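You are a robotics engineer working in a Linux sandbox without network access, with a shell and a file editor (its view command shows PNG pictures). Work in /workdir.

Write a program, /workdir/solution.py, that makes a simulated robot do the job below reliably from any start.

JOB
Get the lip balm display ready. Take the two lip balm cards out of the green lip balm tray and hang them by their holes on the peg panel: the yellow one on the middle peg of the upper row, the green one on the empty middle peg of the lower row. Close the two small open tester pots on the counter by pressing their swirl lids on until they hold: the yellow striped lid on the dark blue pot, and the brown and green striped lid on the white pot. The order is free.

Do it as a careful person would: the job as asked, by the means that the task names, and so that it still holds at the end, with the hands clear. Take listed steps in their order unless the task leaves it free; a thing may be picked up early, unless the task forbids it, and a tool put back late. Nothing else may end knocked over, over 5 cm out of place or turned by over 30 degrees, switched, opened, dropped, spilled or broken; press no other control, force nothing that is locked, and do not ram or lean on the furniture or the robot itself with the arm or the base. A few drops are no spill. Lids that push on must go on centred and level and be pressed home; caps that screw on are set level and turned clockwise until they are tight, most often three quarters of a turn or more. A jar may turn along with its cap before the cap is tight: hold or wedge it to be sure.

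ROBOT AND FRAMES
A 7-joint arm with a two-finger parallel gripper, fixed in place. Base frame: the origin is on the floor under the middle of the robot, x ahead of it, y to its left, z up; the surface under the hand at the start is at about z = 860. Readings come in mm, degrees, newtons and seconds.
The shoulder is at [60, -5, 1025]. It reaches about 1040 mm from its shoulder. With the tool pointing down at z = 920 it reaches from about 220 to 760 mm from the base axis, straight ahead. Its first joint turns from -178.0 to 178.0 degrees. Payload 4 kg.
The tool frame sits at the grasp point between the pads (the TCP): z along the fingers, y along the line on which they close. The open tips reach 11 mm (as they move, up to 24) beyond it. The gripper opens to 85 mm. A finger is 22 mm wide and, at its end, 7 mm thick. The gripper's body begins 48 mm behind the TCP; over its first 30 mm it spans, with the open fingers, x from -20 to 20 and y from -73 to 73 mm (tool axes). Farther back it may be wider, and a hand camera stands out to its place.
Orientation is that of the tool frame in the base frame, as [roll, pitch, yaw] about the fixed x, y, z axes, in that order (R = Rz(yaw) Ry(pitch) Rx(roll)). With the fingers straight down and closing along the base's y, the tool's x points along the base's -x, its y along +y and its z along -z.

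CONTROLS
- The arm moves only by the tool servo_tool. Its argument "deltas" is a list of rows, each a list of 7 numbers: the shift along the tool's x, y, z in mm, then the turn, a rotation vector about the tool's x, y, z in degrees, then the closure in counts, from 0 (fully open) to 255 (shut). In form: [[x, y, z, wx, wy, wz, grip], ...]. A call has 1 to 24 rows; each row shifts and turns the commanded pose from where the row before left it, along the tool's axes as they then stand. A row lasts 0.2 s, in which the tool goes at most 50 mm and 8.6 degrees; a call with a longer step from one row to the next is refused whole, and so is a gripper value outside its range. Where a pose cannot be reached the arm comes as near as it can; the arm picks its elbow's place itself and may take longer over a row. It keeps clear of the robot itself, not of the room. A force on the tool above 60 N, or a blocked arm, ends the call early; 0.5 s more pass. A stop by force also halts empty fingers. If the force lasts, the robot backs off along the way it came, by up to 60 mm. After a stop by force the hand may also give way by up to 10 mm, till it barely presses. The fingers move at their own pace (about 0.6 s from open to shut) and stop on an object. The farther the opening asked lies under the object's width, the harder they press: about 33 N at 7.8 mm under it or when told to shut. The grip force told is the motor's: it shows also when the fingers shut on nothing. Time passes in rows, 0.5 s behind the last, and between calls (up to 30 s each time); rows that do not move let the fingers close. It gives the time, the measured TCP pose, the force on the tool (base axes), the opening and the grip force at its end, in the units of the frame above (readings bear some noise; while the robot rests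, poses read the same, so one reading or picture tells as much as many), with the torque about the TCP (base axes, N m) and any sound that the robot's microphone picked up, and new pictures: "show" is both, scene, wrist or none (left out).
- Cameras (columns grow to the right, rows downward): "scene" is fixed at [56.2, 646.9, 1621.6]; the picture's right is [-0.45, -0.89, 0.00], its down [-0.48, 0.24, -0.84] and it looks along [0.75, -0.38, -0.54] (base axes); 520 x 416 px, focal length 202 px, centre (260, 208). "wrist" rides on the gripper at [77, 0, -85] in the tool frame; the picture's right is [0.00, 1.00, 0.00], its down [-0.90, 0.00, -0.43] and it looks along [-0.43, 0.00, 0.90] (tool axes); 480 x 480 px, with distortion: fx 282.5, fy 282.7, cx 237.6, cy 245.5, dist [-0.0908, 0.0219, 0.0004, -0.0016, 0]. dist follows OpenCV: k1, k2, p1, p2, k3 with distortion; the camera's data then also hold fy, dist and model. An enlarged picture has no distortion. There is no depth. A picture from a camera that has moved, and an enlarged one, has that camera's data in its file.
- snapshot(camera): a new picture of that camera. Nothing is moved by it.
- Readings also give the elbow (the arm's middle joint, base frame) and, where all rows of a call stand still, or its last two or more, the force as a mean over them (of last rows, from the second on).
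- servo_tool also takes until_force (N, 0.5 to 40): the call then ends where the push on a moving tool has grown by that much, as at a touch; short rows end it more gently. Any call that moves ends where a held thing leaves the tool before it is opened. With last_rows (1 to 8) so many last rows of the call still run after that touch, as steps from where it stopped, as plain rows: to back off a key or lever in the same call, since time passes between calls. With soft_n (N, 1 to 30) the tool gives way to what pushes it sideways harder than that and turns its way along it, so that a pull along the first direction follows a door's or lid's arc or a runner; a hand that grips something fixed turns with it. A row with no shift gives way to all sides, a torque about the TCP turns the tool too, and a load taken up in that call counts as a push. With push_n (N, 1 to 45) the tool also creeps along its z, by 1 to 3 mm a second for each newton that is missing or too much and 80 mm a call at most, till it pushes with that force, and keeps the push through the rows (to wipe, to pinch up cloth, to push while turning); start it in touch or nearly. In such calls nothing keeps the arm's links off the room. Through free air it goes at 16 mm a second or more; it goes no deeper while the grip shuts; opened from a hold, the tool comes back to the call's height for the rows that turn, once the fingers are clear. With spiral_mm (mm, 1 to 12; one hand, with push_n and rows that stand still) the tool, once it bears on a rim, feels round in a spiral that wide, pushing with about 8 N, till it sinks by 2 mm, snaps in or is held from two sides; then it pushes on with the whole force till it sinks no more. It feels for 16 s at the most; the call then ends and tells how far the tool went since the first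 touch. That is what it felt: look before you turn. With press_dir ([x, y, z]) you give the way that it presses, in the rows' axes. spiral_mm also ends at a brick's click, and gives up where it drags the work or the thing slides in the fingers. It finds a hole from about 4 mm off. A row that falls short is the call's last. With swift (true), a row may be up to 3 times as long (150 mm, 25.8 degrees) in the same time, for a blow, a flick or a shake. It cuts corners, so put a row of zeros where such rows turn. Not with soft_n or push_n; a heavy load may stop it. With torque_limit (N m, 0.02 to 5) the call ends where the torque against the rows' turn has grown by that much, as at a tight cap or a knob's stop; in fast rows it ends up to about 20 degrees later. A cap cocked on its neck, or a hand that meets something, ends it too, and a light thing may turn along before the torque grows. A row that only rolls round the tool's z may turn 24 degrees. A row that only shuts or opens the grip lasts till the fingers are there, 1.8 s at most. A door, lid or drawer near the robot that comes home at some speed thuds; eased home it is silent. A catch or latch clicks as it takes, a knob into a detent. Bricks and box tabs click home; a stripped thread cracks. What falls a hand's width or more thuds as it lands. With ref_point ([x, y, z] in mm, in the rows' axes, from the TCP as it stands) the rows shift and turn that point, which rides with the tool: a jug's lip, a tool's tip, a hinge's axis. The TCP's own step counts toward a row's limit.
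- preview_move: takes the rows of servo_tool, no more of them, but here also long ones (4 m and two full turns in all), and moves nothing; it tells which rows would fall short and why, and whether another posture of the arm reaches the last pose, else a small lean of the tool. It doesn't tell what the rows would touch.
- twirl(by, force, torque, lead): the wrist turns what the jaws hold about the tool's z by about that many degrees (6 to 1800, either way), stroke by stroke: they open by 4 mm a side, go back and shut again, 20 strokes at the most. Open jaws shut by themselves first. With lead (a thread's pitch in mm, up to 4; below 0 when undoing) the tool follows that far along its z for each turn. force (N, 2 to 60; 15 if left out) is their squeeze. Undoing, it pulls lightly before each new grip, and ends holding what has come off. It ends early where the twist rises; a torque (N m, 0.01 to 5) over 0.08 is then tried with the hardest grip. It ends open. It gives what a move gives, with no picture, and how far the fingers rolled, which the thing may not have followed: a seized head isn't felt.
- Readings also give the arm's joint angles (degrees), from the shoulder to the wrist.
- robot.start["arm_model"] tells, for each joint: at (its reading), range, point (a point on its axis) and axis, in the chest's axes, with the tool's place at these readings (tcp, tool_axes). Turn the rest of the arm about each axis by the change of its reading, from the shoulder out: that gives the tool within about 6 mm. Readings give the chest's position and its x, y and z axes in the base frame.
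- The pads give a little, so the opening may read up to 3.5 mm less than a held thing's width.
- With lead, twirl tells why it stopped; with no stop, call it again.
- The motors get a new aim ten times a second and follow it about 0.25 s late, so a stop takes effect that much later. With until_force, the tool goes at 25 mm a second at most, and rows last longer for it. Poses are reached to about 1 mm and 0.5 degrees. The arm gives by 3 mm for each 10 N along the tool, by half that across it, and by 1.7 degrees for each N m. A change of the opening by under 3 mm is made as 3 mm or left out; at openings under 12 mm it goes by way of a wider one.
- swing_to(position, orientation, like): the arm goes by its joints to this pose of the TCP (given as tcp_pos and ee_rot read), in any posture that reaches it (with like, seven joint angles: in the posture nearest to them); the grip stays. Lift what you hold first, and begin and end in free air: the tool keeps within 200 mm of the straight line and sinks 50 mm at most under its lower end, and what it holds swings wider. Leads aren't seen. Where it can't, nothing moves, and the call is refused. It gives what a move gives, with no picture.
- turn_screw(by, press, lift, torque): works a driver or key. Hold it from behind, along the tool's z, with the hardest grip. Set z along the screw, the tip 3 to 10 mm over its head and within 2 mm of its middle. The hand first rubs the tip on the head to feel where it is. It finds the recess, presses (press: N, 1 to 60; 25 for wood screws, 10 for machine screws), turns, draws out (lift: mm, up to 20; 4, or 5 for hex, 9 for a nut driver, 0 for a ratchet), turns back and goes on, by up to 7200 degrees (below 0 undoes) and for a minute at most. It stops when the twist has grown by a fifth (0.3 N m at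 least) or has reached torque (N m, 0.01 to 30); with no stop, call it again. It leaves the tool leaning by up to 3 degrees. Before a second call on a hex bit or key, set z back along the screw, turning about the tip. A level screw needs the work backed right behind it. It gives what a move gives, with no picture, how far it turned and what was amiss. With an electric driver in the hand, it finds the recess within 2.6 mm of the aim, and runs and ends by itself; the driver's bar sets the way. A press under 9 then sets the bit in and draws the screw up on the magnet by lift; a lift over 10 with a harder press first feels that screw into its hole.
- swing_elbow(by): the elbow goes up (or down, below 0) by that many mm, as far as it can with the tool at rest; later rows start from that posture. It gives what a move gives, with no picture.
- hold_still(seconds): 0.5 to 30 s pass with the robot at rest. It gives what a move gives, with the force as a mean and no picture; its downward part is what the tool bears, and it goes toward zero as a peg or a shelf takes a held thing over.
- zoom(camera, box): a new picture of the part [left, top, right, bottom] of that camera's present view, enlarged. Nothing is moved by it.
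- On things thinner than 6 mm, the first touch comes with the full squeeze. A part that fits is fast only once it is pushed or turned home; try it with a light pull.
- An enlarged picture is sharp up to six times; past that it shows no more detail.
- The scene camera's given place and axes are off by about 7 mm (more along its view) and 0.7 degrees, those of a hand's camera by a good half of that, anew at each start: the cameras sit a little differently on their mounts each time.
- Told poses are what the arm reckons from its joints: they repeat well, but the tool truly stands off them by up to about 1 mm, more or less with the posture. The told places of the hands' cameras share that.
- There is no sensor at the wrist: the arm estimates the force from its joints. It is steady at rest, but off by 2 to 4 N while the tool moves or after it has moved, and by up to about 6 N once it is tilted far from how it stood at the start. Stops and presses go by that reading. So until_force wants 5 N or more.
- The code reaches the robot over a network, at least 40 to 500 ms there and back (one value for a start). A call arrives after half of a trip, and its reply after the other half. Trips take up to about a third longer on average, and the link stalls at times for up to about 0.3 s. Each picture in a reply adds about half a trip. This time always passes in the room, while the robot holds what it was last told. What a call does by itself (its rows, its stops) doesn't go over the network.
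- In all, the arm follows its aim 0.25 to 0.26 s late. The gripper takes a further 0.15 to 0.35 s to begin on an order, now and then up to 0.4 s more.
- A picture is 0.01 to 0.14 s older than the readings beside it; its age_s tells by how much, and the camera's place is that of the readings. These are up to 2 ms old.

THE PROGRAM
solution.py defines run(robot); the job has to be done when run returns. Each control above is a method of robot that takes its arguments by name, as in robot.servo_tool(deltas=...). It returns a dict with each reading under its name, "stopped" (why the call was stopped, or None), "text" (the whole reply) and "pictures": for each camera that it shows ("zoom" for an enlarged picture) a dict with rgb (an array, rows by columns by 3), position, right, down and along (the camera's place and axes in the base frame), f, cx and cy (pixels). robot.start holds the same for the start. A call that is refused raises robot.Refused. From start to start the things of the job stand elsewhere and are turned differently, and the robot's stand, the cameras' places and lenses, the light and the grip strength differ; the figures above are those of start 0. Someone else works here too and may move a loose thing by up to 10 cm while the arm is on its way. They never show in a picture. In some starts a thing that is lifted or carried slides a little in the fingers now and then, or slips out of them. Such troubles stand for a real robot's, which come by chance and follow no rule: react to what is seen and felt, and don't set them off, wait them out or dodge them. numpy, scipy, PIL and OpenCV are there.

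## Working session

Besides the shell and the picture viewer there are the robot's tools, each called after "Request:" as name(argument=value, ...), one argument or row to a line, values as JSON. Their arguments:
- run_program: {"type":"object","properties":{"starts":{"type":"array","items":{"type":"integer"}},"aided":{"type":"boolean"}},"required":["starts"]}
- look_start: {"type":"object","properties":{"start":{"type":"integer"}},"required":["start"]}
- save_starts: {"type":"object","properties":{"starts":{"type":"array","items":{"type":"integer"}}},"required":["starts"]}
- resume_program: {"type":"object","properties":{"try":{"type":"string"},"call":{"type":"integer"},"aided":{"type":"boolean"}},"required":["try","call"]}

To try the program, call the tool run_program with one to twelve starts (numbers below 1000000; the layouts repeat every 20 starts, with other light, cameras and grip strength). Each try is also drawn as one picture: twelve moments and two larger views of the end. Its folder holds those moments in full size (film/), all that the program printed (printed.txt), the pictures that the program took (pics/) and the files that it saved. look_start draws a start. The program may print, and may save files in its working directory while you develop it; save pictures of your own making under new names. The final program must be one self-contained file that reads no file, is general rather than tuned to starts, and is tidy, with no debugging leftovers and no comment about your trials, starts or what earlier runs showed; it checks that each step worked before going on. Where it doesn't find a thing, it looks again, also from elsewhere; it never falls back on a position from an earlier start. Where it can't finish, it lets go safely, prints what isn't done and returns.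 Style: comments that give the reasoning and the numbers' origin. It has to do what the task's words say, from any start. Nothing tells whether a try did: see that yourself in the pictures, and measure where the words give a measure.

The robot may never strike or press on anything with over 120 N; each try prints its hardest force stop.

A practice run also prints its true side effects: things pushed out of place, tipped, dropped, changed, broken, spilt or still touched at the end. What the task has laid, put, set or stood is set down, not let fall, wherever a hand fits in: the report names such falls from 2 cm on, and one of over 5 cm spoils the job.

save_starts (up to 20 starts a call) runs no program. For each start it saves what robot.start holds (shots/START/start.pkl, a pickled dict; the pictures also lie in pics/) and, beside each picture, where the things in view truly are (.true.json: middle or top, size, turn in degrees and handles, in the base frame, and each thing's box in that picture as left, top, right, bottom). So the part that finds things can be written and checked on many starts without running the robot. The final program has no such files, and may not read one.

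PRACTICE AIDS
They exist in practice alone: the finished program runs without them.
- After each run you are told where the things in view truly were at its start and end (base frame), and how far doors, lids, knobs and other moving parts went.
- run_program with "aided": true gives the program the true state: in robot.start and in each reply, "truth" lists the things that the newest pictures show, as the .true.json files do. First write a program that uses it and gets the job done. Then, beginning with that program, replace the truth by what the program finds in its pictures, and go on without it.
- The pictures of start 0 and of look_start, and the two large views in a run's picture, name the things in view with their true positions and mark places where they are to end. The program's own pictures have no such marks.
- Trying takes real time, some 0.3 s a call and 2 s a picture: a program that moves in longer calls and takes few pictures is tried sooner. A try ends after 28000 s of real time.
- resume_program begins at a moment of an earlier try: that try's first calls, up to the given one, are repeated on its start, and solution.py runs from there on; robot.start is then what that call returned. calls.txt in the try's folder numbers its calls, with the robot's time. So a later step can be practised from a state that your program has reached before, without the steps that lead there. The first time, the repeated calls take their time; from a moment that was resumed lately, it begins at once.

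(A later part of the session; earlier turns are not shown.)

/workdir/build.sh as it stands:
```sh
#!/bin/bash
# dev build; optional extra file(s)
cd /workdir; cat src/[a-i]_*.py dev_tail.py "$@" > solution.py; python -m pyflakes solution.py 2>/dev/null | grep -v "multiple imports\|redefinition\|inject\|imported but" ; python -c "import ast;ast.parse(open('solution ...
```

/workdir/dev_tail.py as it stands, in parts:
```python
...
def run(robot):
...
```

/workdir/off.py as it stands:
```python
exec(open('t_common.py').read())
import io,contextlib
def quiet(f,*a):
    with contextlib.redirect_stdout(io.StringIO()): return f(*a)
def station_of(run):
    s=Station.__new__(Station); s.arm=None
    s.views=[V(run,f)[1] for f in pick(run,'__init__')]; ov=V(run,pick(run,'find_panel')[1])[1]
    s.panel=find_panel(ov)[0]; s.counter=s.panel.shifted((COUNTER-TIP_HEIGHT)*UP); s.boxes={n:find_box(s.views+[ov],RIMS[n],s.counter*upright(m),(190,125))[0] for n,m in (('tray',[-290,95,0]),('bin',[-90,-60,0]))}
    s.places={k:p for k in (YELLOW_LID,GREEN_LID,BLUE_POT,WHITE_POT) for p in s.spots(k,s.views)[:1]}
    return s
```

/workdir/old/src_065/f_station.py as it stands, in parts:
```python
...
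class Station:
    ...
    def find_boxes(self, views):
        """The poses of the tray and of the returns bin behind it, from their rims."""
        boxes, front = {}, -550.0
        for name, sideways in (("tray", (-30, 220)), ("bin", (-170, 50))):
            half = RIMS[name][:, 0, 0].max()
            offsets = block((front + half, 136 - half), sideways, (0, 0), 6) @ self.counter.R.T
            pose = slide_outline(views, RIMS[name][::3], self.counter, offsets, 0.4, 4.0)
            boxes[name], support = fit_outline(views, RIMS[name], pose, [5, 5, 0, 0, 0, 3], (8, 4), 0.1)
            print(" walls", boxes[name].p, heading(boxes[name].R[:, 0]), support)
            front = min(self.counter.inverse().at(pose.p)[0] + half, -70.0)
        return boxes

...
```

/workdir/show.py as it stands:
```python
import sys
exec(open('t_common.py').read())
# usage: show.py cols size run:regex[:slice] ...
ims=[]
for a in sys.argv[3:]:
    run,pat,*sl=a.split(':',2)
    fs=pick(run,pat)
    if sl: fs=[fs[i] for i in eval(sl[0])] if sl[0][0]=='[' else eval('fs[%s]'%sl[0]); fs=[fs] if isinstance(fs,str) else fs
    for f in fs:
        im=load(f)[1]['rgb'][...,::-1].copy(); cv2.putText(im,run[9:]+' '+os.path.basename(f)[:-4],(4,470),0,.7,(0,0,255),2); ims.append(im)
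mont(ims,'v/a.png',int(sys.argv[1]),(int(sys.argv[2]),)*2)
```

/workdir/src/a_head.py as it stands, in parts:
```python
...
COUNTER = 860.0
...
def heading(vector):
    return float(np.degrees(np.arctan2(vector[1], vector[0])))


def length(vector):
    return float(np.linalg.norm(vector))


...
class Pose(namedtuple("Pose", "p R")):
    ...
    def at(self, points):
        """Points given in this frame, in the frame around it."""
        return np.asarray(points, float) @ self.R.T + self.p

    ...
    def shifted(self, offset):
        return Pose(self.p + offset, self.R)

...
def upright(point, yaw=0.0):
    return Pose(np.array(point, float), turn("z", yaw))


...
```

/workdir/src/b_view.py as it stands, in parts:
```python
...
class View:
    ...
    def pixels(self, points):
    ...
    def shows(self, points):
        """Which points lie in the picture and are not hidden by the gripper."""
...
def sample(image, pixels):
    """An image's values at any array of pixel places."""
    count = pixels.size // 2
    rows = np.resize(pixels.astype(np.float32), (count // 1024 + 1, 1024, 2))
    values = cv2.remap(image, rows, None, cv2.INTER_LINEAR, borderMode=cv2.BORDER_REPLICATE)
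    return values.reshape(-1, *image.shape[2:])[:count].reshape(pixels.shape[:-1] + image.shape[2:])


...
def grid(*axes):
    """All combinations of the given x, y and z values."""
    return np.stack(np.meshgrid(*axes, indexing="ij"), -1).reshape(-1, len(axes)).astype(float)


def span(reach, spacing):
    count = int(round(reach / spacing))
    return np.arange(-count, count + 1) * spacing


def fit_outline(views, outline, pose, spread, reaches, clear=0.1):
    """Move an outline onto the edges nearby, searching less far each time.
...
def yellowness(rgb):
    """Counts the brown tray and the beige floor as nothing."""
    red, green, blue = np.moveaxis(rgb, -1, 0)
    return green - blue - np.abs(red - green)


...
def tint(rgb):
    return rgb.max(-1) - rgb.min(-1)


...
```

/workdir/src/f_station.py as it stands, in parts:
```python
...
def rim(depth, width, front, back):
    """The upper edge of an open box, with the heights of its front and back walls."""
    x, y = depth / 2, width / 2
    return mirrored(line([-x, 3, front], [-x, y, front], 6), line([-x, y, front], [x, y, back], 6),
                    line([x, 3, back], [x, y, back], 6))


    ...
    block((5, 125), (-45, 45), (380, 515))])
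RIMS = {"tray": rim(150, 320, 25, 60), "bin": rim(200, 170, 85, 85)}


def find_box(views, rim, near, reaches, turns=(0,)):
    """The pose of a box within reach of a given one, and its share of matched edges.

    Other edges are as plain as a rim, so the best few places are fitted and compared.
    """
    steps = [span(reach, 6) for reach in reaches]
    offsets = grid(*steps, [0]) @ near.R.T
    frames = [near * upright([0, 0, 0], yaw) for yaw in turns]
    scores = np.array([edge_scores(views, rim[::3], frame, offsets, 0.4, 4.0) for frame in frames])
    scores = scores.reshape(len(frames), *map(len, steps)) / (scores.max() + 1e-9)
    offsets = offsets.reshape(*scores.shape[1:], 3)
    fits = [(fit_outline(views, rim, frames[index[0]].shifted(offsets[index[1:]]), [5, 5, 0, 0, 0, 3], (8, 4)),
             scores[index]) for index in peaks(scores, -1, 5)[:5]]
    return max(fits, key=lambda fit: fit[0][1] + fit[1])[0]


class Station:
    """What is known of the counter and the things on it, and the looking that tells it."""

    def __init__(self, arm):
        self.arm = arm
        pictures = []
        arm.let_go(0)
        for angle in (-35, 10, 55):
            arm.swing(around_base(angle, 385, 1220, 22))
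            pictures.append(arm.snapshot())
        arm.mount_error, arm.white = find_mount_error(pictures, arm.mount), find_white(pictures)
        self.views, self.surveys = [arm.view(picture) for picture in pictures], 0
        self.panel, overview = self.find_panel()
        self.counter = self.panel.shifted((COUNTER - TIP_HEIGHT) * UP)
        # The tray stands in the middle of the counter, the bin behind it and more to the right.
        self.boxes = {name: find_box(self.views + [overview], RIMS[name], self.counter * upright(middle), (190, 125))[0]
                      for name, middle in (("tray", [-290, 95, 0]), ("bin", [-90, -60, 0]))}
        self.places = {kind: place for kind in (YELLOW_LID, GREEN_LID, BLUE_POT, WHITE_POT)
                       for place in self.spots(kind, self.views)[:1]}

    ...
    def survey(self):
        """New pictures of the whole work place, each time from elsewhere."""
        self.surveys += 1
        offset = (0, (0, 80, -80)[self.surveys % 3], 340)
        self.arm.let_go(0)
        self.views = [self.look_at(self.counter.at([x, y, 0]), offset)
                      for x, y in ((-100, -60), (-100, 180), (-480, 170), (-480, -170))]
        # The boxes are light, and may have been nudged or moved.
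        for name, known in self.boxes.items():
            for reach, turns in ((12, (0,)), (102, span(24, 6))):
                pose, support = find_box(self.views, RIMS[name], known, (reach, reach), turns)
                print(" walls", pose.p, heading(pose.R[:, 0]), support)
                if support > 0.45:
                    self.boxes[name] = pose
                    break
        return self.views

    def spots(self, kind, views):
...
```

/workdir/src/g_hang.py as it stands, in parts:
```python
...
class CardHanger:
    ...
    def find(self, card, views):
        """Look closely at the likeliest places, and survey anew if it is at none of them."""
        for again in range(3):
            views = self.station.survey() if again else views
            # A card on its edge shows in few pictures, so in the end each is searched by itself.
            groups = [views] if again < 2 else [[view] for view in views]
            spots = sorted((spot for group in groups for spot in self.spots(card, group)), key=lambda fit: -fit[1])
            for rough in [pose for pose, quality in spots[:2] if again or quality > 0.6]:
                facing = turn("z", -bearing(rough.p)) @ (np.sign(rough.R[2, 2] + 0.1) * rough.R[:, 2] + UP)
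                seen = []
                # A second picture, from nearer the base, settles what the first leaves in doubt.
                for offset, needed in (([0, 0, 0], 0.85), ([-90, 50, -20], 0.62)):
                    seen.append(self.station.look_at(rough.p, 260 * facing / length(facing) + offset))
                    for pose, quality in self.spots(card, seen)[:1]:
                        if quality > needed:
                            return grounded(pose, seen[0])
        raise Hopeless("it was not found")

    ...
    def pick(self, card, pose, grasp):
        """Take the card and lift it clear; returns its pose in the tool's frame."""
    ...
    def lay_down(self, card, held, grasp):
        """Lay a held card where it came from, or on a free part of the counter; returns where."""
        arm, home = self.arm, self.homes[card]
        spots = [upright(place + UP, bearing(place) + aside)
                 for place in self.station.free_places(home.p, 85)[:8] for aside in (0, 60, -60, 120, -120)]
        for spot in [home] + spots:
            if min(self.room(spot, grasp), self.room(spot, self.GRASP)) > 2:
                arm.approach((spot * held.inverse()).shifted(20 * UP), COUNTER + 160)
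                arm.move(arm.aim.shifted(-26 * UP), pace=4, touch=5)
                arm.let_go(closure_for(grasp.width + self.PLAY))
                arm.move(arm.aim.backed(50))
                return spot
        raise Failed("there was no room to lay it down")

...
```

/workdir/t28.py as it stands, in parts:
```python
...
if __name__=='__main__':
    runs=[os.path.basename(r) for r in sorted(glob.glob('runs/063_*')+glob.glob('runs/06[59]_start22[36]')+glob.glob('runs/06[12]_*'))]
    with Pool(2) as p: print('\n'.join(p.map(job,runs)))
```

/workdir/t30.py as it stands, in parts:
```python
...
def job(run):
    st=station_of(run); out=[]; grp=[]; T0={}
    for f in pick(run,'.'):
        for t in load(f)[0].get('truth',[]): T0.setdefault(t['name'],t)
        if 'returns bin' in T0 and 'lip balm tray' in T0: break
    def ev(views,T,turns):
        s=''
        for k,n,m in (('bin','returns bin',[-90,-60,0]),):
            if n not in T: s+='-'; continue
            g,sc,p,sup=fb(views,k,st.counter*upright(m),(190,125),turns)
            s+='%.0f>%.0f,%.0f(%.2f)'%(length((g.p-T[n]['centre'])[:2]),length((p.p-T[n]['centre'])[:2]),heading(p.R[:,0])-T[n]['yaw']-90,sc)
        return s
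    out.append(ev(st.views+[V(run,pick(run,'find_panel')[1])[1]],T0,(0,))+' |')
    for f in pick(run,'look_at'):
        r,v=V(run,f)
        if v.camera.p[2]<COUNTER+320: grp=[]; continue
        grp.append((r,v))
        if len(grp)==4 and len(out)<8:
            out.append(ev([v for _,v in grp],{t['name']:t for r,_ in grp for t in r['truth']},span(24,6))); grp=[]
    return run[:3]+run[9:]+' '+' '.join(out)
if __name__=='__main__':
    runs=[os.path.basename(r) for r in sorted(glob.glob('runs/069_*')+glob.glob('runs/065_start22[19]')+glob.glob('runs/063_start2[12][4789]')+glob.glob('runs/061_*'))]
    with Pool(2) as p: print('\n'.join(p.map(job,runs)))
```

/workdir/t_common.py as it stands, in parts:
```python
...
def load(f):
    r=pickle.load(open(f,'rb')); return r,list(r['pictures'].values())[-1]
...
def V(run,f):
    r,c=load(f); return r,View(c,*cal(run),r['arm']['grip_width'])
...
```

```bash
cd /workdir && python - <<'E'
f='src/f_station.py'
s=open(f).read()
i=s.index('RIMS = {'); j=s.index('class Station:')
s=s[:i]+'''RIMS = {"tray": rim(150, 320, 25, 60), "bin": rim(200, 170, 85, 85)}


def find_box(views, name, near, reaches, turns=(0,), stay=0.0):
    """The pose within reach of a given one at which a box's walls lie best on its colour.

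    stay is what each mm or fifth of a degree costs; it settles what is out of view.
    """
    walls = np.concatenate([RIMS[name][::6, 0] * [0.95, 0.95, share] for share in (1, 0.1)])
    offsets = grid(*(span(reach, 6) for reach in reaches), [0]) @ near.R.T
    masks, best = [], []
    for view in views:
        # The bin is deep yellow, the tray green outside and brown inside.
        rgb = cv2.GaussianBlur(view.rgb, (0, 0), 1)
        hue = yellowness(rgb) / 2 if name == "bin" else np.minimum(tint(rgb) - 0.06, 0.15 - yellowness(rgb))
        masks.append(np.clip(hue / 0.05, 0, 1))
    for yaw in turns:
        pose = near * upright([0, 0, 0], yaw)
        points = pose.at(walls) + offsets[:, None]
        shown = np.array([view.shows(points) for view in views])
        hits = shown * [sample(mask, view.pixels(points)) for view, mask in zip(views, masks)]
        scores = hits.sum((0, 2)) / (shown.sum((0, 2)) + 10) - stay * (np.linalg.norm(offsets, axis=1) + 5 * abs(yaw))
        best.append((scores.max(), pose.shifted(offsets[np.argmax(scores)])))
    return fit_outline(views, RIMS[name], max(best, key=lambda fit: fit[0])[1], [5, 5, 0, 0, 0, 3], (8, 4))[0]


'''+s[j:]
s=s.replace('''find_box(self.views + [overview], RIMS[name], self.counter * upright(middle), (190, 125))[0]''','''find_box(self.views + [overview], name, self.counter * upright(middle), (190, 125))''')
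i=s.index('        for name, known in self.boxes.items():'); j=s.index('        return self.views\n')
s=s[:i]+'''        self.boxes = {name: find_box(self.views, name, known, (102, 102), span(18, 6), 0.0006)
                      for name, known in self.boxes.items()}
        print(" walls", [(pose.p, heading(pose.R[:, 0])) for pose in self.boxes.values()])
'''+s[j:]
open(f,'w').write(s)
s=open('off.py').read()
s=s.replace("RIMS[n],s.counter*upright(m),(190,125))[0]","n,s.counter*upright(m),(190,125))")
open('off.py','w').write(s)
E
cat > t29.py <<'E'
exec(open('off.py').read())
from multiprocessing import Pool
cv2.setNumThreads(1)
def job(run):
    st=station_of(run); out=[]; grp=[]; T0={}
    for f in pick(run,'.'):
        for t in load(f)[0].get('truth',[]): T0.setdefault(t['name'],t)
        if 'returns bin' in T0 and 'lip balm tray' in T0: break
    ev=lambda b,T:'/'.join('%.0f,%.0f'%(length((b[k].p-T[n]['centre'])[:2]),abs(heading(b[k].R[:,0])-T[n]['yaw']-90)) if n in T else '-' for k,n in (('tray','lip balm tray'),('bin','returns bin')))
    out.append(ev(st.boxes,T0)+' |')
    for f in pick(run,'look_at'):
        r,v=V(run,f)
        if v.camera.p[2]<COUNTER+320: grp=[]; continue
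        grp.append((r,v))
        if len(grp)==4 and len(out)<10:
            st.boxes={n:find_box([v for _,v in grp],n,k,(102,102),span(18,6),0.0006) for n,k in st.boxes.items()}
            out.append(ev(st.boxes,{t['name']:t for r,_ in grp for t in r['truth']})); grp=[]
    return run[:3]+run[9:]+' '+' '.join(out)
if __name__=='__main__':
    runs=[os.path.basename(r) for r in sorted(glob.glob('runs/069_*')+glob.glob('runs/065_start22[1369]')+glob.glob('runs/063_*')+glob.glob('runs/061_*'))]
    with Pool(2) as p: print('\n'.join(p.map(job,runs,1)))
E
time OMP_NUM_THREADS=1 python t29.py
```

```text
06116 3,1/4,2 | 3,0/2,0 1,1/13,7
061212 3,0/5,0 | 4,1/2,1 1,0/13,5 1,0/2,2 3,1/2,1 1,0/10,4
061215 2,0/5,0 | 2,0/2,1 0,0/4,1 -/- -/-
0613 1,0/3,1 | 1,1/2,0 1,0/1,1 0,0/7,2 1,1/1,1
063218 1,0/2,1 | 1,0/1,0
063219 3,0/6,0 |
063220 2,0/4,0 |
063221 5,0/2,0 |
063222 1,0/1,0 |
063223 4,1/7,1 |
063224 2,0/8,1 |
063225 2,0/6,1 |
063226 4,1/7,3 |
063227 3,1/12,2 | 1,0/1,1
063228 3,1/8,2 |
063229 3,0/4,1 |
065221 5,0/3,1 | 4,1/1,1 4,0/3,0 2,0/2,1 2,1/1,1 3,0/3,0 1,0/1,1 2,1/1,1 2,0/4,0 1,0/3,1
065223 4,1/3,1 | 1,0/2,0 1,0/4,1 2,0/3,0 2,1/4,0 2,0/5,1
065226 5,1/9,1 | 5,0/2,1 1,1/6,2 0,0/3,2 3,2/3,0 1,0/4,0
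065229 3,0/4,1 | 2,1/1,1 1,0/5,0 1,0/4,1 2,0/0,1 1,0/6,0 1,0/5,1 3,1/1,1 1,0/6,0 1,0/4,1
069220 4,1/5,1 | 1,0/2,1 1,1/2,1 0,1/3,6 2,1/3,0 2,0/1,0 1,0/3,1 2,1/1,1 2,1/3,1 1,1/7,0
069222 1,0/2,0 | 2,0/1,0 0,0/3,1 1,0/7,2 0,0/8,1 1,0/4,1 1,0/8,3 1,0/10,3 0,0/4,2 1,0/8,3
069223 5,1/2,0 | 4,0/2,0 1,0/4,1 3,1/8,1 2,0/3,1 1,0/5,0 2,0/3,1 1,0/3,0 1,0/4,0 2,0/3,1
069225 2,0/10,2 | 1,0/2,0 0,0/3,1 1,0/8,2 2,0/2,1 0,0/2,0 1,0/3,1
069226 4,1/7,2 | 4,0/2,0 0,0/6,2 0,0/4,1 2,2/3,1
069228 3,1/8,2 | 2,0/3,2 1,0/6,5 1,0/11,4 2,0/2,0 1,0/1,1 1,0/3,2 2,0/7,4
real	2m29.624s
user	4m44.148s
sys	0m9.040s
```

```bash
cd /workdir && grep -A12 "^  276 pinch" runs/069_start220/log.txt | cut -c1-215; grep -A10 "^  349 pinch" runs/069_start220/log.txt | cut -c1-215; grep -B6 "^  276 pinch" runs/069_start220/log.txt | cut -c1-200;  grep -B3 "no room to lay" runs/069_start220/log.txt | cut -c1-200
```

```text
  276 pinch servo t629.0 p[668.4, 113.9, 1078.7] r[-174.9, 0.1, 21.3] F[-1.5, 0.4, 0.1] w0.7 g23.7 q[5, 52, -18, 21, 9, 109, 8]   
  277 rest servo t630.1 p[669.0, 113.3, 1079.7] r[-174.9, 0.0, 21.3] F[-1.9, 1.6, -0.3] w0.7 g23.2 q[5, 52, -18, 21, 9, 109, 8]   
  278 glide servo t632.9 p[438.9, 70.3, 1220.0] r[-179.9, -21.9, 10.7] F[-0.2, 0.6, 1.1] w0.7 g23.9 q[-7, -5, -15, 83, -2, 80, 3]   
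  279 rest swing t634.7 p[439.4, 70.6, 1219.7] r[-180.0, -21.9, 10.8] F[-0.4, 0.2, 1.9] w0.7 g23.1 q[5, -5, -4, 84, -1, 80, 1]   
  280 glide servo t640.2 p[319.8, 146.2, 1079.9] r[129.3, 12.5, -125.4] F[0.5, 1.1, 1.7] w0.7 g23.4 q[6, 21, 14, 97, -34, 106, -107]   
  281 glide servo t641.6 p[312.6, 154.8, 1079.8] r[119.8, 0.2, -136.7] F[-2.9, -0.7, 0.3] w0.7 g23.0 q[6, 25, 16, 99, -39, 110, -119]   
  282 approach servo t643.3 p[312.7, 154.6, 954.2] r[119.8, 0.0, -136.6] F[-1.6, 0.2, 1.8] w0.7 g23.6 q[5, 37, 15, 107, -39, 94, -106]   
  283 turn_over servo t646.2 p[313.0, 155.4, 915.0] r[120.0, 0.0, -136.6] F[-1.1, 1.4, -0.3] w0.7 g22.9 q[5, 42, 15, 108, -40, 90, -103]   
  284 turn_over servo t647.8 p[312.9, 155.4, 915.0] r[120.0, -0.1, -136.6] F[-1.1, 1.3, -0.3] w44.8 g0.1 q[5, 42, 15, 108, -40, 90, -103]   
  285 turn_over servo t650.1 p[354.3, 110.2, 950.8] r[120.1, 0.0, -136.6] F[-0.5, 1.5, 1.0] w44.8 g0.0 q[0, 42, 17, 98, -36, 100, -105]   
  286 rest servo t651.5 p[354.0, 110.6, 1081.1] r[120.3, -0.1, -136.6] F[-1.3, 0.5, -1.1] w44.8 g0.0 q[2, 30, 18, 90, -36, 116, -117]   
  287 glide servo t657.1 p[420.7, 136.1, 1220.4] r[-179.9, -21.9, 20.6] F[0.7, -0.5, -2.2] w44.8 g0.1 q[13, -5, -7, 83, -1, 80, 1]   
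  288 rest swing t658.4 p[420.8, 135.2, 1219.4] r[-179.9, -21.9, 20.5] F[1.7, 0.5, -0.5] w44.8 g0.1 q[19, -5, -1, 84, 0, 80, 0]   
  349 pinch servo t773.6 p[682.6, 135.7, 1076.3] r[-175.2, 0.0, -87.9] F[-0.2, 1.3, 0.5] w0.7 g23.1 q[16, 46, 12, 31, -9, 98, -97]   
  350 approach servo t777.9 p[312.6, 155.2, 955.3] r[119.9, 0.0, -136.7] F[-0.3, 2.4, 0.8] w0.7 g23.4 q[0, 37, 8, 107, -37, 92, -109]   
  351 turn_over servo t780.8 p[312.5, 155.4, 916.2] r[120.0, 0.0, -136.7] F[-2.1, -0.2, 1.1] w0.7 g23.2 q[0, 41, 8, 108, -38, 87, -106]   
  352 turn_over servo t782.3 p[312.6, 155.5, 916.2] r[120.0, 0.0, -136.7] F[-2.1, -0.3, 1.1] w44.8 g0.1 q[0, 41, 8, 108, -38, 87, -106]   
  353 turn_over servo t784.5 p[355.1, 110.8, 951.5] r[120.0, 0.0, -136.7] F[-1.6, 2.3, 0.6] w44.8 g0.0 q[-4, 41, 10, 98, -34, 98, -109]   
  354 rest servo t785.8 p[353.9, 110.6, 1081.3] r[120.3, 0.0, -136.6] F[-0.5, 0.3, -1.3] w44.8 g0.1 q[-3, 30, 11, 89, -36, 114, -120]   
  355 glide servo t791.3 p[420.3, 136.4, 1221.5] r[-179.9, -22.0, 20.9] F[0.1, -1.2, -0.8] w44.8 g0.0 q[7, -5, -11, 83, -2, 80, 2]   
  356 rest swing t792.9 p[420.5, 135.4, 1220.2] r[-179.8, -22.1, 20.7] F[1.1, 0.0, 0.2] w44.8 g0.1 q[18, -5, -2, 84, -1, 80, 1]   
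  357 turn_over servo t794.4 p[420.5, 135.4, 1220.2] r[-179.8, -22.1, 20.7] F[1.3, 0.0, 0.1] w84.7 g0.2 q[18, -5, -2, 84, -1, 80, 1]   
  358 approach servo t797.2 p[250.8, 179.8, 1010.4] r[-179.9, -28.0, 43.3] F[1.3, 1.0, 0.2] w84.7 g0.0 q[31, -24, -6, 137, -9, 39, 11]   
  359 look_at snapshot
 pinch [-0.   0.1 -1. ] 64.53605552451575 90
  271 pinch servo t618.2 p[635.1, 141.7, 1008.1] r[171.9, -29.8, 19.0] F[1.1, 0.6, 0.6] w65.1 g0.1 q[6, 23, -16, 94, 25, 36, -20]   
  272 approach servo t620.5 p[670.4, 109.6, 954.1] r[-174.9, 0.0, 21.2] F[-0.1, 2.3, -1.2] w65.1 g0.1 q[0, 50, -20, 49, 10, 84, 7]   
  273 pinch servo t623.0 p[669.1, 112.8, 909.0] r[-175.0, 0.0, 21.2] F[0.8, 1.8, 1.8] w65.1 g0.0 q[0, 51, -19, 54, 10, 77, 6]   
  274 pinch servo t626.1 p[669.2, 113.3, 979.0] r[-174.9, -0.1, 21.3] F[-0.1, 3.6, 0.0] w0.7 g23.0 q[1, 49, -19, 46, 9, 88, 7]   
  275 take servo t627.1 p[669.2, 113.4, 978.2] r[-174.9, 0.0, 21.2] F[0.0, 3.4, -0.1] w0.7 g22.9 q[1, 49, -19, 46, 9, 88, 7]   
  276 pinch servo t629.0 p[668.4, 113.9, 1078.7] r[-174.9, 0.1, 21.3] F[-1.5, 0.4, 0.1] w0.7 g23.7 q[5, 52, -18, 21, 9, 109, 8]   
  173 tighten servo t412.5 p[744.6, 112.6, 916.7] r[179.6, -24.9, 23.6] F[-1.5, -1.3, 4.4] w45.5 g3.4 q[15, 43, 16, 74, -27, 43, 35]   
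  174 tighten servo t413.8 p[744.5, 112.2, 916.8] r[179.6, -24.7, 23.9] F[-0.9, -1.7, 4.5] w45.1 g9.2 q[15, 43, 16, 73, -27, 44, 35]   
  175 pick servo t415.9 p[642.6, 114.6, 1015.7] r[-179.9, -24.7, 23.7] F[-0.7, -0.8, 0.2] w45.1 g9.5 q[20, 25, 20, 87, -22, 48, 31]   
yellow card: there was no room to lay it down
```

```bash
cd /workdir && sed -i 's/free_places(home.p, 85)\[:8\] for aside in (0, 60, -60, 120, -120)/free_places(home.p, 85) for aside in (0, 60, -60, 120, -120)/' src/g_hang.py && awk '/RESULT yellow/{f=1} f' runs/069_start222/log.txt | awk '/.tilt., 50/{f=1} f' | grep "spot\|look_at snap\|LIES" | sed 's/ look_at snapshot//' | cut -c1-90 | tr '\n' ' ' | cut -c1-2200; python show.py 6 266 069_start222:look_at:-24:
```

```text
LIES (array([-143.,  -85.,   45.]), 'yaw', 270, 'tilt', 50) bin [  -8. -107.]  spot [ 527.6 -432.7  908.7] [0.2 0.2 1. ] [ 0.3 -0.9  0.1] 0.59  spot [ 402.1 -258.5  918.4] [-0.5  0.3  0.8] [ 0.6 -0.6  0.6] 0.48  spot [ 783.6 -497.2  909.4] [0.6 0.8 0.2] [-0.5  0.5 -0.7] 0.48  spot [ 780.8 -495.3  914.4] [0.6 0.8 0.1] [-0.5  0.5 -0.7] 0.5  spot [ 945.  -373.9  868.2] [ 0.6 -0.2 -0.8] [-0.7  0.4 -0.6] 0.49   280   282   284   286 LIES (array([-143.,  -85.,   45.]), 'yaw', 270, 'tilt', 50) bin [  -8. -103.]  spot [562.5 -75.6 928.4] [-0.3  0.3  0.9] [-0.6  0.6 -0.4] 0.49  spot [ 765.6 -497.8  924.4] [0.4 0.8 0.4] [-0.5  0.6 -0.7] 0.5  spot [ 777.  -505.4  905.4] [ 0.8  0.5 -0.3] [-0.5  0.5 -0.7] 0.46   288  spot [ 760.3 -489.2  942.1] [ 0.8  0.4 -0.4] [-0.6  0.5 -0.6] 0.54  spot [ 842.6 -411.6  934.7] [ 0.8  0.3 -0.5] [-0.6  0.6 -0.6] 0.52   290   292  spot [470.3 203.7 867.4] [ 0.3 -0.8  0.4] [-0.3  0.3  0.9] 0.59  spot [458.2  96.5 937.6] [0.9 0.4 0.1] [-0.3  0.3  0.9] 0.59   294  spot [470.3 203.7 867.4] [ 0.3 -0.8  0.4] [-0.3  0.3  0.9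] 0.59  spot [458.2  96.5 937.6] [0.9 0.4 0.1] [-0.3  0.3  0.9] 0.59   297   300   302   304 LIES (array([-143.,  -85.,   45.]), 'yaw', 270, 'tilt', 50) bin [  -8. -103.]  spot [ 498.6 -441.9  848.8] [ 0.6  0.7 -0.4] [-0.3  0.7  0.7] 0.54  spot [ 755.8 -486.9  950.9] [ 0.8  0.3 -0.5] [-0.6  0.5 -0.7] 0.56  spot [ 458.4 -359.   857.8] [-0.7  0.7  0.2] [-0.7 -0.7 -0.3] 0.63  spot [ 874.9 -108.7  884.5] [-0.2  0.8  0.6] [-0.9  0.  -0.4] 0.49  spot [ 529.8 -418.9  892.4] [-0.7 -0.7 -0. ] [-0.6  0.5  0.6] 0.73  spot [ 409.2 -265.6  889.2] [ 0.7 -0.2 -0.7] [ 0.5 -0.5  0.7] 0.45  spot [ 531.7 -104.4  894.8] [ 0.8  0.5 -0.4] [0.5 0.  0.9] 0.46  spot [ 486.9 -469.   879.6] [ 0.4 -0.5  0.8] [-0.5 -0.8 -0.2] 0.64   307  spot [ 538.8 -439.5  862.3] [-0.8 -0.5  0.4] [-0.   0.6  0.8] 0.67   314  spot [ 527.3 -415.3  897.9] [-0.7 -0.7 -0. ] [-0.5  0.5  0.7] 0.58   316  spot [ 525.6 -426.8  884.1] [-0.7 -0.7  0. ] [-0.5  0.6  0.6] 0.68   318  spot [ 542.5 -445.   910.4] [0.  1.  0.3] [ 0.5 -0.2  0.8] 0.46   324   327   329   331 LIES (array([-143.,  -85.,   45.]), 'yaw', 270, 'tilt', 50) bin [  -8. -108.]  spot [ 532.  -423.9  893.1] [-0.7 -0.7  
```

View /workdir/v/a.png

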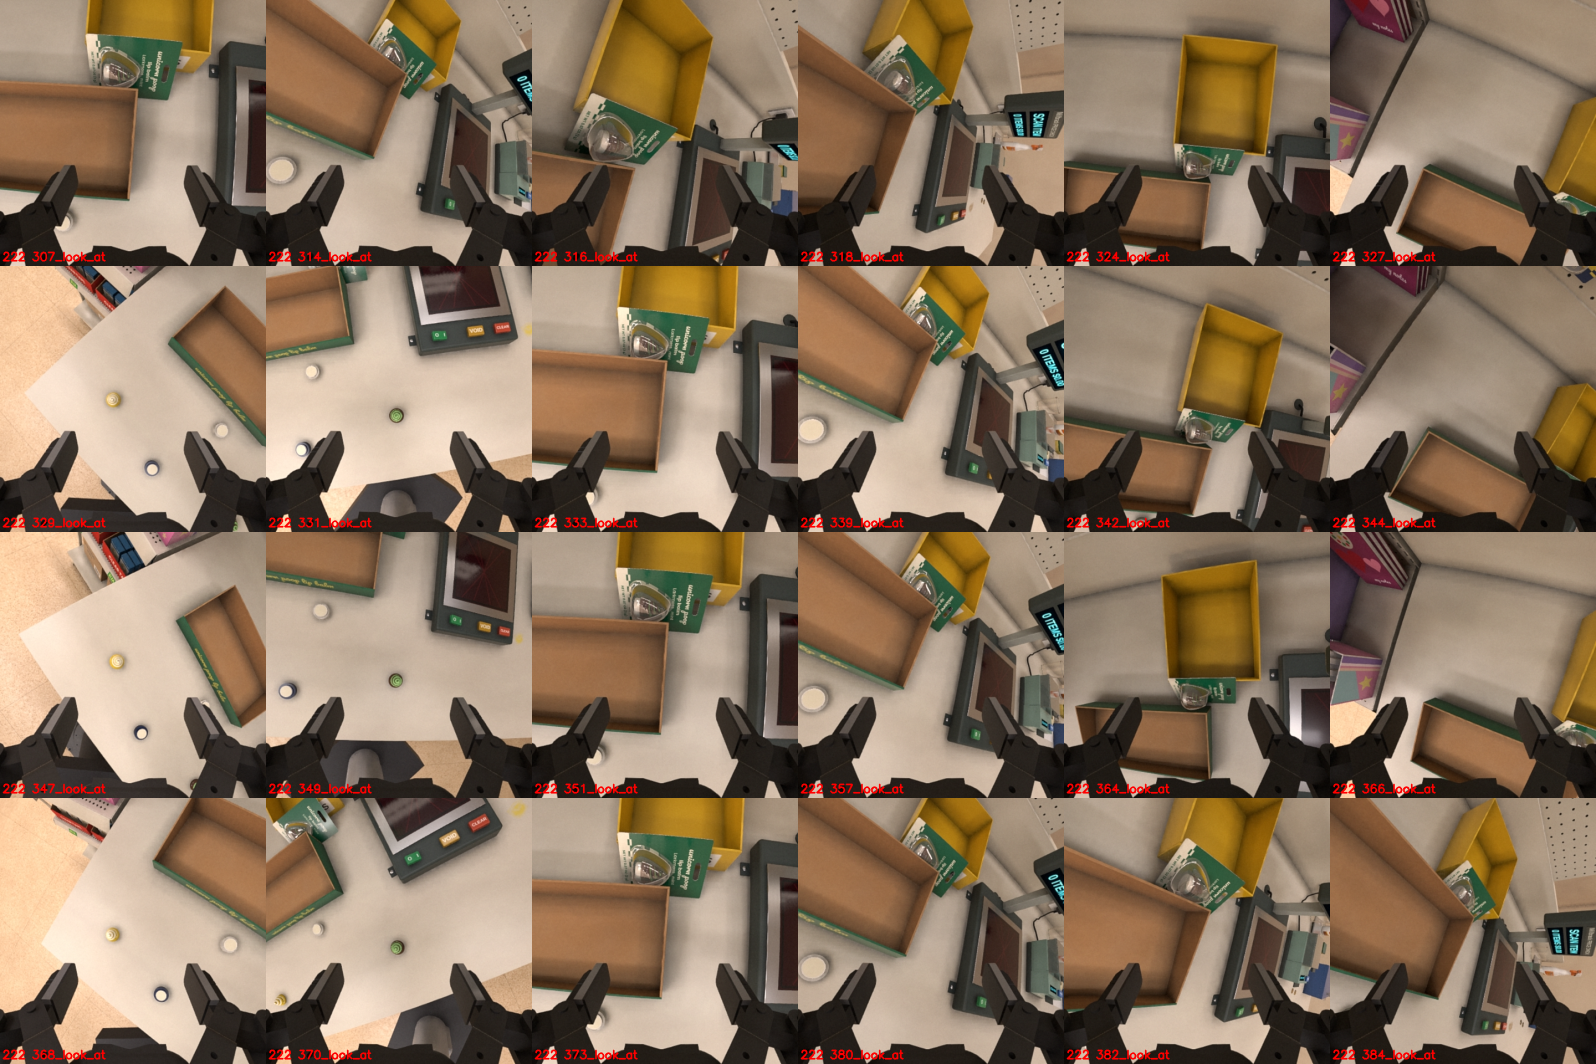

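```bash
cd /workdir && python - <<'E'
def sub(f,a,b):
    s=open(f).read(); assert s.count(a)==1,(f,a,s.count(a)); open(f,'w').write(s.replace(a,b))
g='src/g_hang.py'
sub(g,'''                # A second picture, from nearer the base, settles what the first leaves in doubt.
                for offset, needed in (([0, 0, 0], 0.85), ([-90, 50, -20], 0.62)):
''','''                # A second picture, from the near or the far side, settles what the first leaves in doubt.
                for offset, needed in (([0, 0, 0], 0.85), ([110 if again else -90, 50, -20], 0.62)):
''')
E
./build.sh x7.py; awk 'length>120' src/*.py
```

```text
                    print(" round", kind.name, place, round(support, 2), getattr(identify_round(view, place), "name", None))
```

Request:
run_program(
  starts=[222,228,220,226,221,227],
  aided=true,
)

```text
start 222: the program ran to its end; ended at 753 s after 368 calls; force stops 0; side effects: balm was dropped, not set down; balm was dropped, not set down; picture: runs/070_start222/film.png
truly, at the start (base frame, mm): lemon lip balm middle [635.0, -158.0, 880.0], turned -134.0 degrees; upper middle peg top [727.0, -501.0, 1360.0], turned -135.0 degrees; mint lip balm middle [563.0, -231.0, 880.0], turned -134.0 degrees; lower middle peg top [711.0, -484.0, 1180.0], turned -135.0 degrees; lemon lip balm tester middle [343.0, -37.0, 866.0], turned -135.0 degrees; mint lip balm tester middle [404.0, -175.0, 866.0], turned 22.0 degrees; lemon swirl lid middle [488.0, 49.0, 873.0], turned -135.0 degrees; mint swirl lid middle [219.0, -219.0, 873.0], turned -135.0 degrees; lip balm tray middle [559.0, -234.0, 890.0], turned -135.0 degrees
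truly, at the end (base frame, mm): lemon lip balm middle [700.0, -474.0, 1307.0], turned -135.0 degrees; upper middle peg top [727.0, -501.0, 1360.0], turned -135.0 degrees; mint lip balm middle [708.0, -482.0, 1127.0], turned -135.0 degrees; lower middle peg top [711.0, -484.0, 1180.0], turned -135.0 degrees; lemon lip balm tester middle [343.0, -37.0, 866.0], turned -135.0 degrees; mint lip balm tester middle [425.0, -183.0, 866.0], turned 8.0 degrees; lemon lip balm middle [757.0, -530.0, 1307.0], turned -135.0 degrees; lemon lip balm middle [880.0, -342.0, 1127.0], turned -135.0 degrees; lemon lip balm middle [912.0, -375.0, 1127.0], turned -135.0 degrees; lemon lip balm middle [880.0, -342.0, 1307.0], turned -135.0 degrees; returns bin middle [601.0, -519.0, 902.0], turned -134.0 degrees; mint lip balm middle [569.0, -653.0, 1307.0], turned -135.0 degrees; lemon lip balm middle [912.0, -375.0, 1307.0], turned -135.0 degrees; mint lip balm middle [601.0, -686.0, 1307.0], turned -135.0 degrees; lip balm tray middle [558.0, -233.0, 890.0], turned -135.0 degrees
truly, parts that move: price checker switch turns from -12 (shut) to 12 (open) degrees: 12 at the start, 12 to 12 on the way, 12 at the end; void key slides from 0 (shut) to 3 (open) mm: -0 at the start, -0 to -0 on the way, -0 at the end; clear key slides from 0 (shut) to 3 (open) mm: -0 at the start, -0 to -0 on the way, -0 at the end
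3.,  16.]), 'yaw', 162, 'tilt', 167) bin [ -6. -97.]
green card: it slipped out of the fingers
LIES (array([-95., 104.,  15.]), 'yaw', 161, 'tilt', 160) bin [ -7. -95.]
RESULT green card None drops 3
 calls 368 t 752.8

start 228: the program ran to its end; ended at 745 s after 382 calls; force stops 0; side effects: returns bin was pushed out of place; balm was dropped, not set down; balm was dropped, not set down; picture: runs/070_start228/film.png
truly, at the start (base frame, mm): lemon lip balm middle [641.0, -52.0, 880.0], turned -134.0 degrees; upper middle peg top [762.0, -465.0, 1360.0], turned -135.0 degrees; mint lip balm middle [569.0, -124.0, 880.0], turned -134.0 degrees; lower middle peg top [746.0, -449.0, 1180.0], turned -135.0 degrees; lemon lip balm tester middle [485.0, -31.0, 866.0], turned 176.0 degrees; mint lip balm tester middle [404.0, -120.0, 866.0], turned 96.0 degrees; lemon swirl lid middle [523.0, 85.0, 873.0], turned -135.0 degrees; mint swirl lid middle [255.0, -184.0, 873.0], turned -135.0 degrees; lip balm tray middle [566.0, -127.0, 890.0], turned -135.0 degrees
truly, at the end (base frame, mm): lemon lip balm middle [733.0, -436.0, 1307.0], turned -134.0 degrees; upper middle peg top [762.0, -465.0, 1360.0], turned -135.0 degrees; mint lip balm middle [740.0, -443.0, 1127.0], turned -134.0 degrees; lower middle peg top [746.0, -449.0, 1180.0], turned -135.0 degrees; lemon lip balm tester middle [483.0, -26.0, 866.0], turned 179.0 degrees; mint lip balm tester middle [386.0, -87.0, 866.0], turned 123.0 degrees; lemon lip balm middle [792.0, -495.0, 1307.0], turned -135.0 degrees; lemon lip balm middle [915.0, -307.0, 1127.0], turned -135.0 degrees; returns bin middle [542.0, -314.0, 902.0], turned -144.0 degrees; mint lip balm middle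 [604.0, -618.0, 1307.0], turned -135.0 degrees; lemon lip balm middle [948.0, -340.0, 1127.0], turned -135.0 degrees; lemon lip balm middle [915.0, -307.0, 1307.0], turned -135.0 degrees; mint lip balm middle [636.0, -651.0, 1307.0], turned -135.0 degrees; lemon lip balm middle [948.0, -340.0, 1307.0], turned -135.0 degrees; lip balm tray middle [551.0, -93.0, 890.0], turned -146.0 degrees
truly, parts that move: price checker switch turns from -12 (shut) to 12 (open) degrees: 12 at the start, 11.8 to 12 on the way, 11.8 at the end; void key slides from 0 (shut) to 3 (open) mm: -0 at the start, -0 to -0 on the way, -0 at the end; clear key slides from 0 (shut) to 3 (open) mm: -0 at the start, -0 to -0 on the way, -0 at the end
DROP at row 5 of 16
green card: it slipped out of the fingers
LIES (array([-381., -120.,   19.]), 'yaw', 58, 'tilt', 171) bin [-198.  -31.]
RESULT green card None drops 3
 calls 382 t 744.4

start 220: the program ran to its end; ended at 686 s after 316 calls; force stops 0; side effects: returns bin was pushed out of place; balm was dropped, not set down; balm was dropped, not set down; picture: runs/070_start220/film.png
truly, at the start (base frame, mm): lemon lip balm middle [490.0, 385.0, 880.0], turned -89.0 degrees; upper middle peg top [868.0, 160.0, 1360.0], turned -90.0 degrees; mint lip balm middle [490.0, 283.0, 880.0], turned -89.0 degrees; lower middle peg top [845.0, 160.0, 1180.0], turned -90.0 degrees; lemon lip balm tester middle [348.0, 312.0, 866.0], turned -24.0 degrees; mint lip balm tester middle [265.0, 88.0, 866.0], turned -31.0 degrees; price checker switch middle [456.0, -112.0, 899.0], turned to 12.0 degrees (shut -12.0, open 12.0); void key middle [456.0, -190.0, 898.0], slid to -0.0 (shut 0.0, open 3.0); clear key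 middle [456.0, -250.0, 898.0], slid to -0.0 (shut 0.0, open 3.0); mint swirl lid middle [310.0, 0.0, 873.0], turned -90.0 degrees; returns bin middle [720.0, 108.0, 902.0], turned -90.0 degrees; mint lip balm middle [864.0, -60.0, 1307.0], turned -90.0 degrees; label printer lid middle [648.0, -450.0, 950.0], turned to -0.0 degrees (shut 0.0, open 110.0); lip balm tray middle [490.0, 278.0, 890.0], turned -90.0 degrees
truly, at the end (base frame, mm): lemon lip balm middle [829.0, 160.0, 1307.0], turned -90.0 degrees; upper middle peg top [868.0, 160.0, 1360.0], turned -90.0 degrees; mint lip balm middle [805.0, 160.0, 1127.0], turned -89.0 degrees; lower middle peg top [845.0, 160.0, 1180.0], turned -90.0 degrees; lemon lip balm tester middle [348.0, 312.0, 866.0], turned -24.0 degrees; mint lip balm tester middle [266.0, 88.0, 866.0], turned -30.0 degrees; lemon lip balm middle [910.0, 160.0, 1307.0], turned -90.0 degrees; lemon lip balm middle [864.0, 380.0, 1127.0], turned -90.0 degrees; lemon lip balm middle [910.0, 380.0, 1127.0], turned -90.0 degrees; mint lip balm middle [864.0, -60.0, 1307.0], turned -90.0 degrees; lemon lip balm middle [864.0, 380.0, 1307.0], turned -90.0 degrees; returns bin middle [709.0, 31.0, 902.0], turned -95.0 degrees; mint lip balm middle [910.0, -60.0, 1307.0], turned -90.0 degrees; lemon lip balm middle [910.0, 380.0, 1307.0], turned -90.0 degrees; lip balm tray middle [490.0, 278.0, 890.0], turned -90.0 degrees
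truly, parts that move: price checker switch turns from -12 (shut) to 12 (open) degrees: 12 at the start, 11.8 to 12 on the way, 11.8 at the end; void key slides from 0 (shut) to 3 (open) mm: -0 at the start, -0 to -0 on the way, -0 at the end; clear key slides from 0 (shut) to 3 (open) mm: -0 at the start, -0 to -0 on the way, -0 at the end; label printer lid turns from 0 (shut) to 110 (open) degrees: -0 at the start, -0 to -0 on the way, -0 at the end; print key slides from 0 (shut) to 3 (open) mm: -0 at the start, -0 to -0 on the way, -0 at the end
DROP at row 11 of 14
green card: it slipped out of the fingers
LIES (array([-106.,   92.,   16.]), 'yaw', 143, 'tilt', 167) bin [ -90. -130.]
RESULT green card None drops 3
 calls 316 t 685.2

start 226: the program ran to its end; ended at 831 s after 365 calls; force stops 0; side effects: balm was dropped, not set down; balm was dropped, not set down; picture: runs/070_start226/film.png
truly, at the start (base frame, mm): lemon lip balm middle [504.0, 337.0, 880.0], turned -89.0 degrees; upper middle peg top [918.0, 160.0, 1360.0], turned -90.0 degrees; mint lip balm middle [504.0, 235.0, 880.0], turned -89.0 degrees; lower middle peg top [895.0, 160.0, 1180.0], turned -90.0 degrees; lemon lip balm tester middle [239.0, 363.0, 866.0], turned 146.0 degrees; mint lip balm tester middle [395.0, 139.0, 866.0], turned 71.0 degrees; mint swirl lid middle [360.0, 0.0, 873.0], turned -90.0 degrees; price checker switch middle [506.0, -112.0, 899.0], turned to 12.0 degrees (shut -12.0, open 12.0); void key middle [506.0, -190.0, 898.0], slid to -0.0 (shut 0.0, open 3.0); clear key middle [506.0, -250.0, 898.0], slid to -0.0 (shut 0.0, open 3.0); lip balm tray middle [504.0, 230.0, 890.0], turned -90.0 degrees
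truly, at the end (base frame, mm): lemon lip balm middle [880.0, 160.0, 1307.0], turned -92.0 degrees; upper middle peg top [918.0, 160.0, 1360.0], turned -90.0 degrees; mint lip balm middle [878.0, 160.0, 1127.0], turned -92.0 degrees; lower middle peg top [895.0, 160.0, 1180.0], turned -90.0 degrees; lemon lip balm tester middle [239.0, 363.0, 866.0], turned 146.0 degrees; mint lip balm tester middle [395.0, 139.0, 866.0], turned 71.0 degrees; lemon lip balm middle [960.0, 160.0, 1307.0], turned -90.0 degrees; lemon lip balm middle [914.0, 380.0, 1127.0], turned -90.0 degrees; returns bin middle [734.0, 58.0, 902.0], turned -90.0 degrees; lemon lip balm middle [960.0, 380.0, 1127.0], turned -90.0 degrees; lemon lip balm middle [914.0, 380.0, 1307.0], turned -90.0 degrees; mint lip balm middle [914.0, -60.0, 1307.0], turned -90.0 degrees; lemon lip balm middle [960.0, 380.0, 1307.0], turned -90.0 degrees; mint lip balm middle [960.0, -60.0, 1307.0], turned -90.0 degrees; lip balm tray middle [504.0, 230.0, 890.0], turned -90.0 degrees
truly, parts that move: price checker switch turns from -12 (shut) to 12 (open) degrees: 12 at the start, 12 to 12 on the way, 12 at the end; void key slides from 0 (shut) to 3 (open) mm: -0 at the start, -0 to -0 on the way, -0 at the end; clear key slides from 0 (shut) to 3 (open) mm: -0 at the start, -0 to -0 on the way, -0 at the end; print key slides from 0 (shut) to 3 (open) mm: -0 at the start, -0 to -0 on the way, -0 at the end; second stock chest drawer slides from 0 (shut) to 615 (open) mm: 0 at the start, 0 to 0 on the way, 0 at the end
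DROP at row 12 of 12
green card: it slipped out of the fingers
LIES (array([-310.,   51.,   55.]), 'yaw', 3, 'tilt', 38) bin [-115. -119.]
RESULT green card None drops 3
 calls 365 t 829.9

start 221: the program ran to its end; ended at 612 s after 236 calls; force stops 1, the hardest at 60 N; side effects: balm was dropped, not set down; picture: runs/070_start221/film.png
truly, at the start (base frame, mm): lemon lip balm middle [435.0, 337.0, 880.0], turned -89.0 degrees; upper middle peg top [868.0, 160.0, 1360.0], turned -90.0 degrees; mint lip balm middle [435.0, 235.0, 880.0], turned -89.0 degrees; lower middle peg top [845.0, 160.0, 1180.0], turned -90.0 degrees; lemon lip balm tester middle [301.0, 195.0, 866.0], turned -24.0 degrees; mint lip balm tester middle [259.0, 38.0, 866.0], turned -40.0 degrees; price checker switch middle [456.0, -112.0, 899.0], turned to 12.0 degrees (shut -12.0, open 12.0); mint swirl lid middle [310.0, 0.0, 873.0], turned -90.0 degrees; void key middle [456.0, -190.0, 898.0], slid to -0.0 (shut 0.0, open 3.0); clear key middle [456.0, -250.0, 898.0], slid to -0.0 (shut 0.0, open 3.0); lip balm tray middle [435.0, 230.0, 890.0], turned -90.0 degrees; returns bin middle [665.0, 60.0, 902.0], turned -90.0 degrees
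truly, at the end (base frame, mm): lemon lip balm middle [316.0, -165.0, 877.0], turned -86.0 degrees; upper middle peg top [868.0, 160.0, 1360.0], turned -90.0 degrees; mint lip balm middle [435.0, 235.0, 880.0], turned -89.0 degrees; lower middle peg top [845.0, 160.0, 1180.0], turned -90.0 degrees; lemon lip balm tester middle [301.0, 195.0, 866.0], turned -24.0 degrees; mint lip balm tester middle [259.0, 38.0, 866.0], turned -40.0 degrees; mint swirl lid middle [310.0, 0.0, 873.0], turned -90.0 degrees; void key middle [456.0, -190.0, 898.0], slid to -0.0 (shut 0.0, open 3.0); clear key middle [456.0, -250.0, 898.0], slid to -0.0 (shut 0.0, open 3.0); lip balm tray middle [435.0, 230.0, 890.0], turned -90.0 degrees
truly, parts that move: price checker switch turns from -12 (shut) to 12 (open) degrees: 12 at the start, 12 to 12 on the way, 12 at the end; void key slides from 0 (shut) to 3 (open) mm: -0 at the start, -0 to -0 on the way, -0 at the end; clear key slides from 0 (shut) to 3 (open) mm: -0 at the start, -0 to -0 on the way, -0 at the end; label printer lid turns from 0 (shut) to 110 (open) degrees: -0 at the start, -0 to -0 on the way, -0 at the end; print key slides from 0 (shut) to 3 (open) mm: -0 at the start, -0 to -0 on the way, -0 at the end; top stock chest drawer slides from 0 (shut) to 615 (open) mm: 0 at the start, 0 to 0 on the way, 0 at the end; second stock chest drawer slides from 0 (shut) to 615 (open) mm: 0 at the start, 0 to 0 on the way, 0 at the end; left counter cupboard door turns from 0 (shut) to 108 (open) degrees: 0 at the start, 0 to 0 on the way, 0 at the end
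 the fingers
LIES (array([-158.,  150.,   16.]), 'yaw', 117, 'tilt', 167) bin [-134. -104.]
yellow card: it was not where it had been seen
RESULT yellow card it was not where it had been seen drops 3
 calls 236 t 612.0

start 227: the program ran to its end; ended at 660 s after 342 calls; force stops 0; side effects: balm was dropped, not set down; balm was dropped, not set down; picture: runs/070_start227/film.png
truly, at the start (base frame, mm): lemon lip balm middle [573.0, 337.0, 880.0], turned -89.0 degrees; upper middle peg top [868.0, 160.0, 1360.0], turned -90.0 degrees; mint lip balm middle [573.0, 235.0, 880.0], turned -89.0 degrees; lower middle peg top [845.0, 160.0, 1180.0], turned -90.0 degrees; lemon lip balm tester middle [335.0, 327.0, 866.0], turned 34.0 degrees; mint lip balm tester middle [335.0, 117.0, 866.0], turned 71.0 degrees; price checker switch middle [456.0, -112.0, 899.0], turned to 12.0 degrees (shut -12.0, open 12.0); void key middle [456.0, -190.0, 898.0], slid to -0.0 (shut 0.0, open 3.0); clear key middle [456.0, -250.0, 898.0], slid to -0.0 (shut 0.0, open 3.0); mint swirl lid middle [310.0, 0.0, 873.0], turned -90.0 degrees; mint lip balm middle [864.0, -60.0, 1307.0], turned -90.0 degrees; lip balm tray middle [573.0, 230.0, 890.0], turned -90.0 degrees; returns bin middle [803.0, 60.0, 902.0], turned -90.0 degrees; label printer lid middle [648.0, -450.0, 950.0], turned to -0.0 degrees (shut 0.0, open 110.0); label printer middle [610.0, -450.0, 895.0], turned -90.0 degrees
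truly, at the end (base frame, mm): lemon lip balm middle [833.0, 159.0, 1307.0], turned -90.0 degrees; upper middle peg top [868.0, 160.0, 1360.0], turned -90.0 degrees; mint lip balm middle [831.0, 160.0, 1128.0], turned -91.0 degrees; lower middle peg top [845.0, 160.0, 1180.0], turned -90.0 degrees; lemon lip balm tester middle [335.0, 327.0, 866.0], turned 34.0 degrees; mint lip balm tester middle [335.0, 117.0, 866.0], turned 71.0 degrees; lemon lip balm middle [910.0, 160.0, 1307.0], turned -90.0 degrees; lemon lip balm middle [864.0, 380.0, 1127.0], turned -90.0 degrees; lemon lip balm middle [910.0, 380.0, 1127.0], turned -90.0 degrees; mint lip balm middle [864.0, -60.0, 1307.0], turned -90.0 degrees; lemon lip balm middle [864.0, 380.0, 1307.0], turned -90.0 degrees; returns bin middle [805.0, 57.0, 902.0], turned -89.0 degrees; lip balm tray middle [571.0, 230.0, 890.0], turned -90.0 degrees; mint lip balm middle [910.0, -60.0, 1307.0], turned -90.0 degrees; lemon lip balm middle [910.0, 380.0, 1307.0], turned -90.0 degrees
truly, parts that move: price checker switch turns from -12 (shut) to 12 (open) degrees: 12 at the start, 12 to 12 on the way, 12 at the end; void key slides from 0 (shut) to 3 (open) mm: -0 at the start, -0 to -0 on the way, -0 at the end; clear key slides from 0 (shut) to 3 (open) mm: -0 at the start, -0 to -0 on the way, -0 at the end; label printer lid turns from 0 (shut) to 110 (open) degrees: -0 at the start, -0 to -0 on the way, -0 at the end; print key slides from 0 (shut) to 3 (open) mm: -0 at the start, -0 to -0 on the way, -0 at the end; top stock chest drawer slides from 0 (shut) to 615 (open) mm: 0 at the start, 0 to 0 on the way, 0 at the end; second stock chest drawer slides from 0 (shut) to 615 (open) mm: 0 at the start, 0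 to 0 on the way, 0 at the end; third stock chest drawer slides from 0 (shut) to 615 (open) mm: 0 at the start, 0 to 0 on the way, 0 at the end
DROP at row 5 of 16
green card: it slipped out of the fingers
LIES (array([-268., -177.,   35.]), 'yaw', -21, 'tilt', 17) bin [   3. -105.]
RESULT green card None drops 3
 calls 342 t 659.2
```

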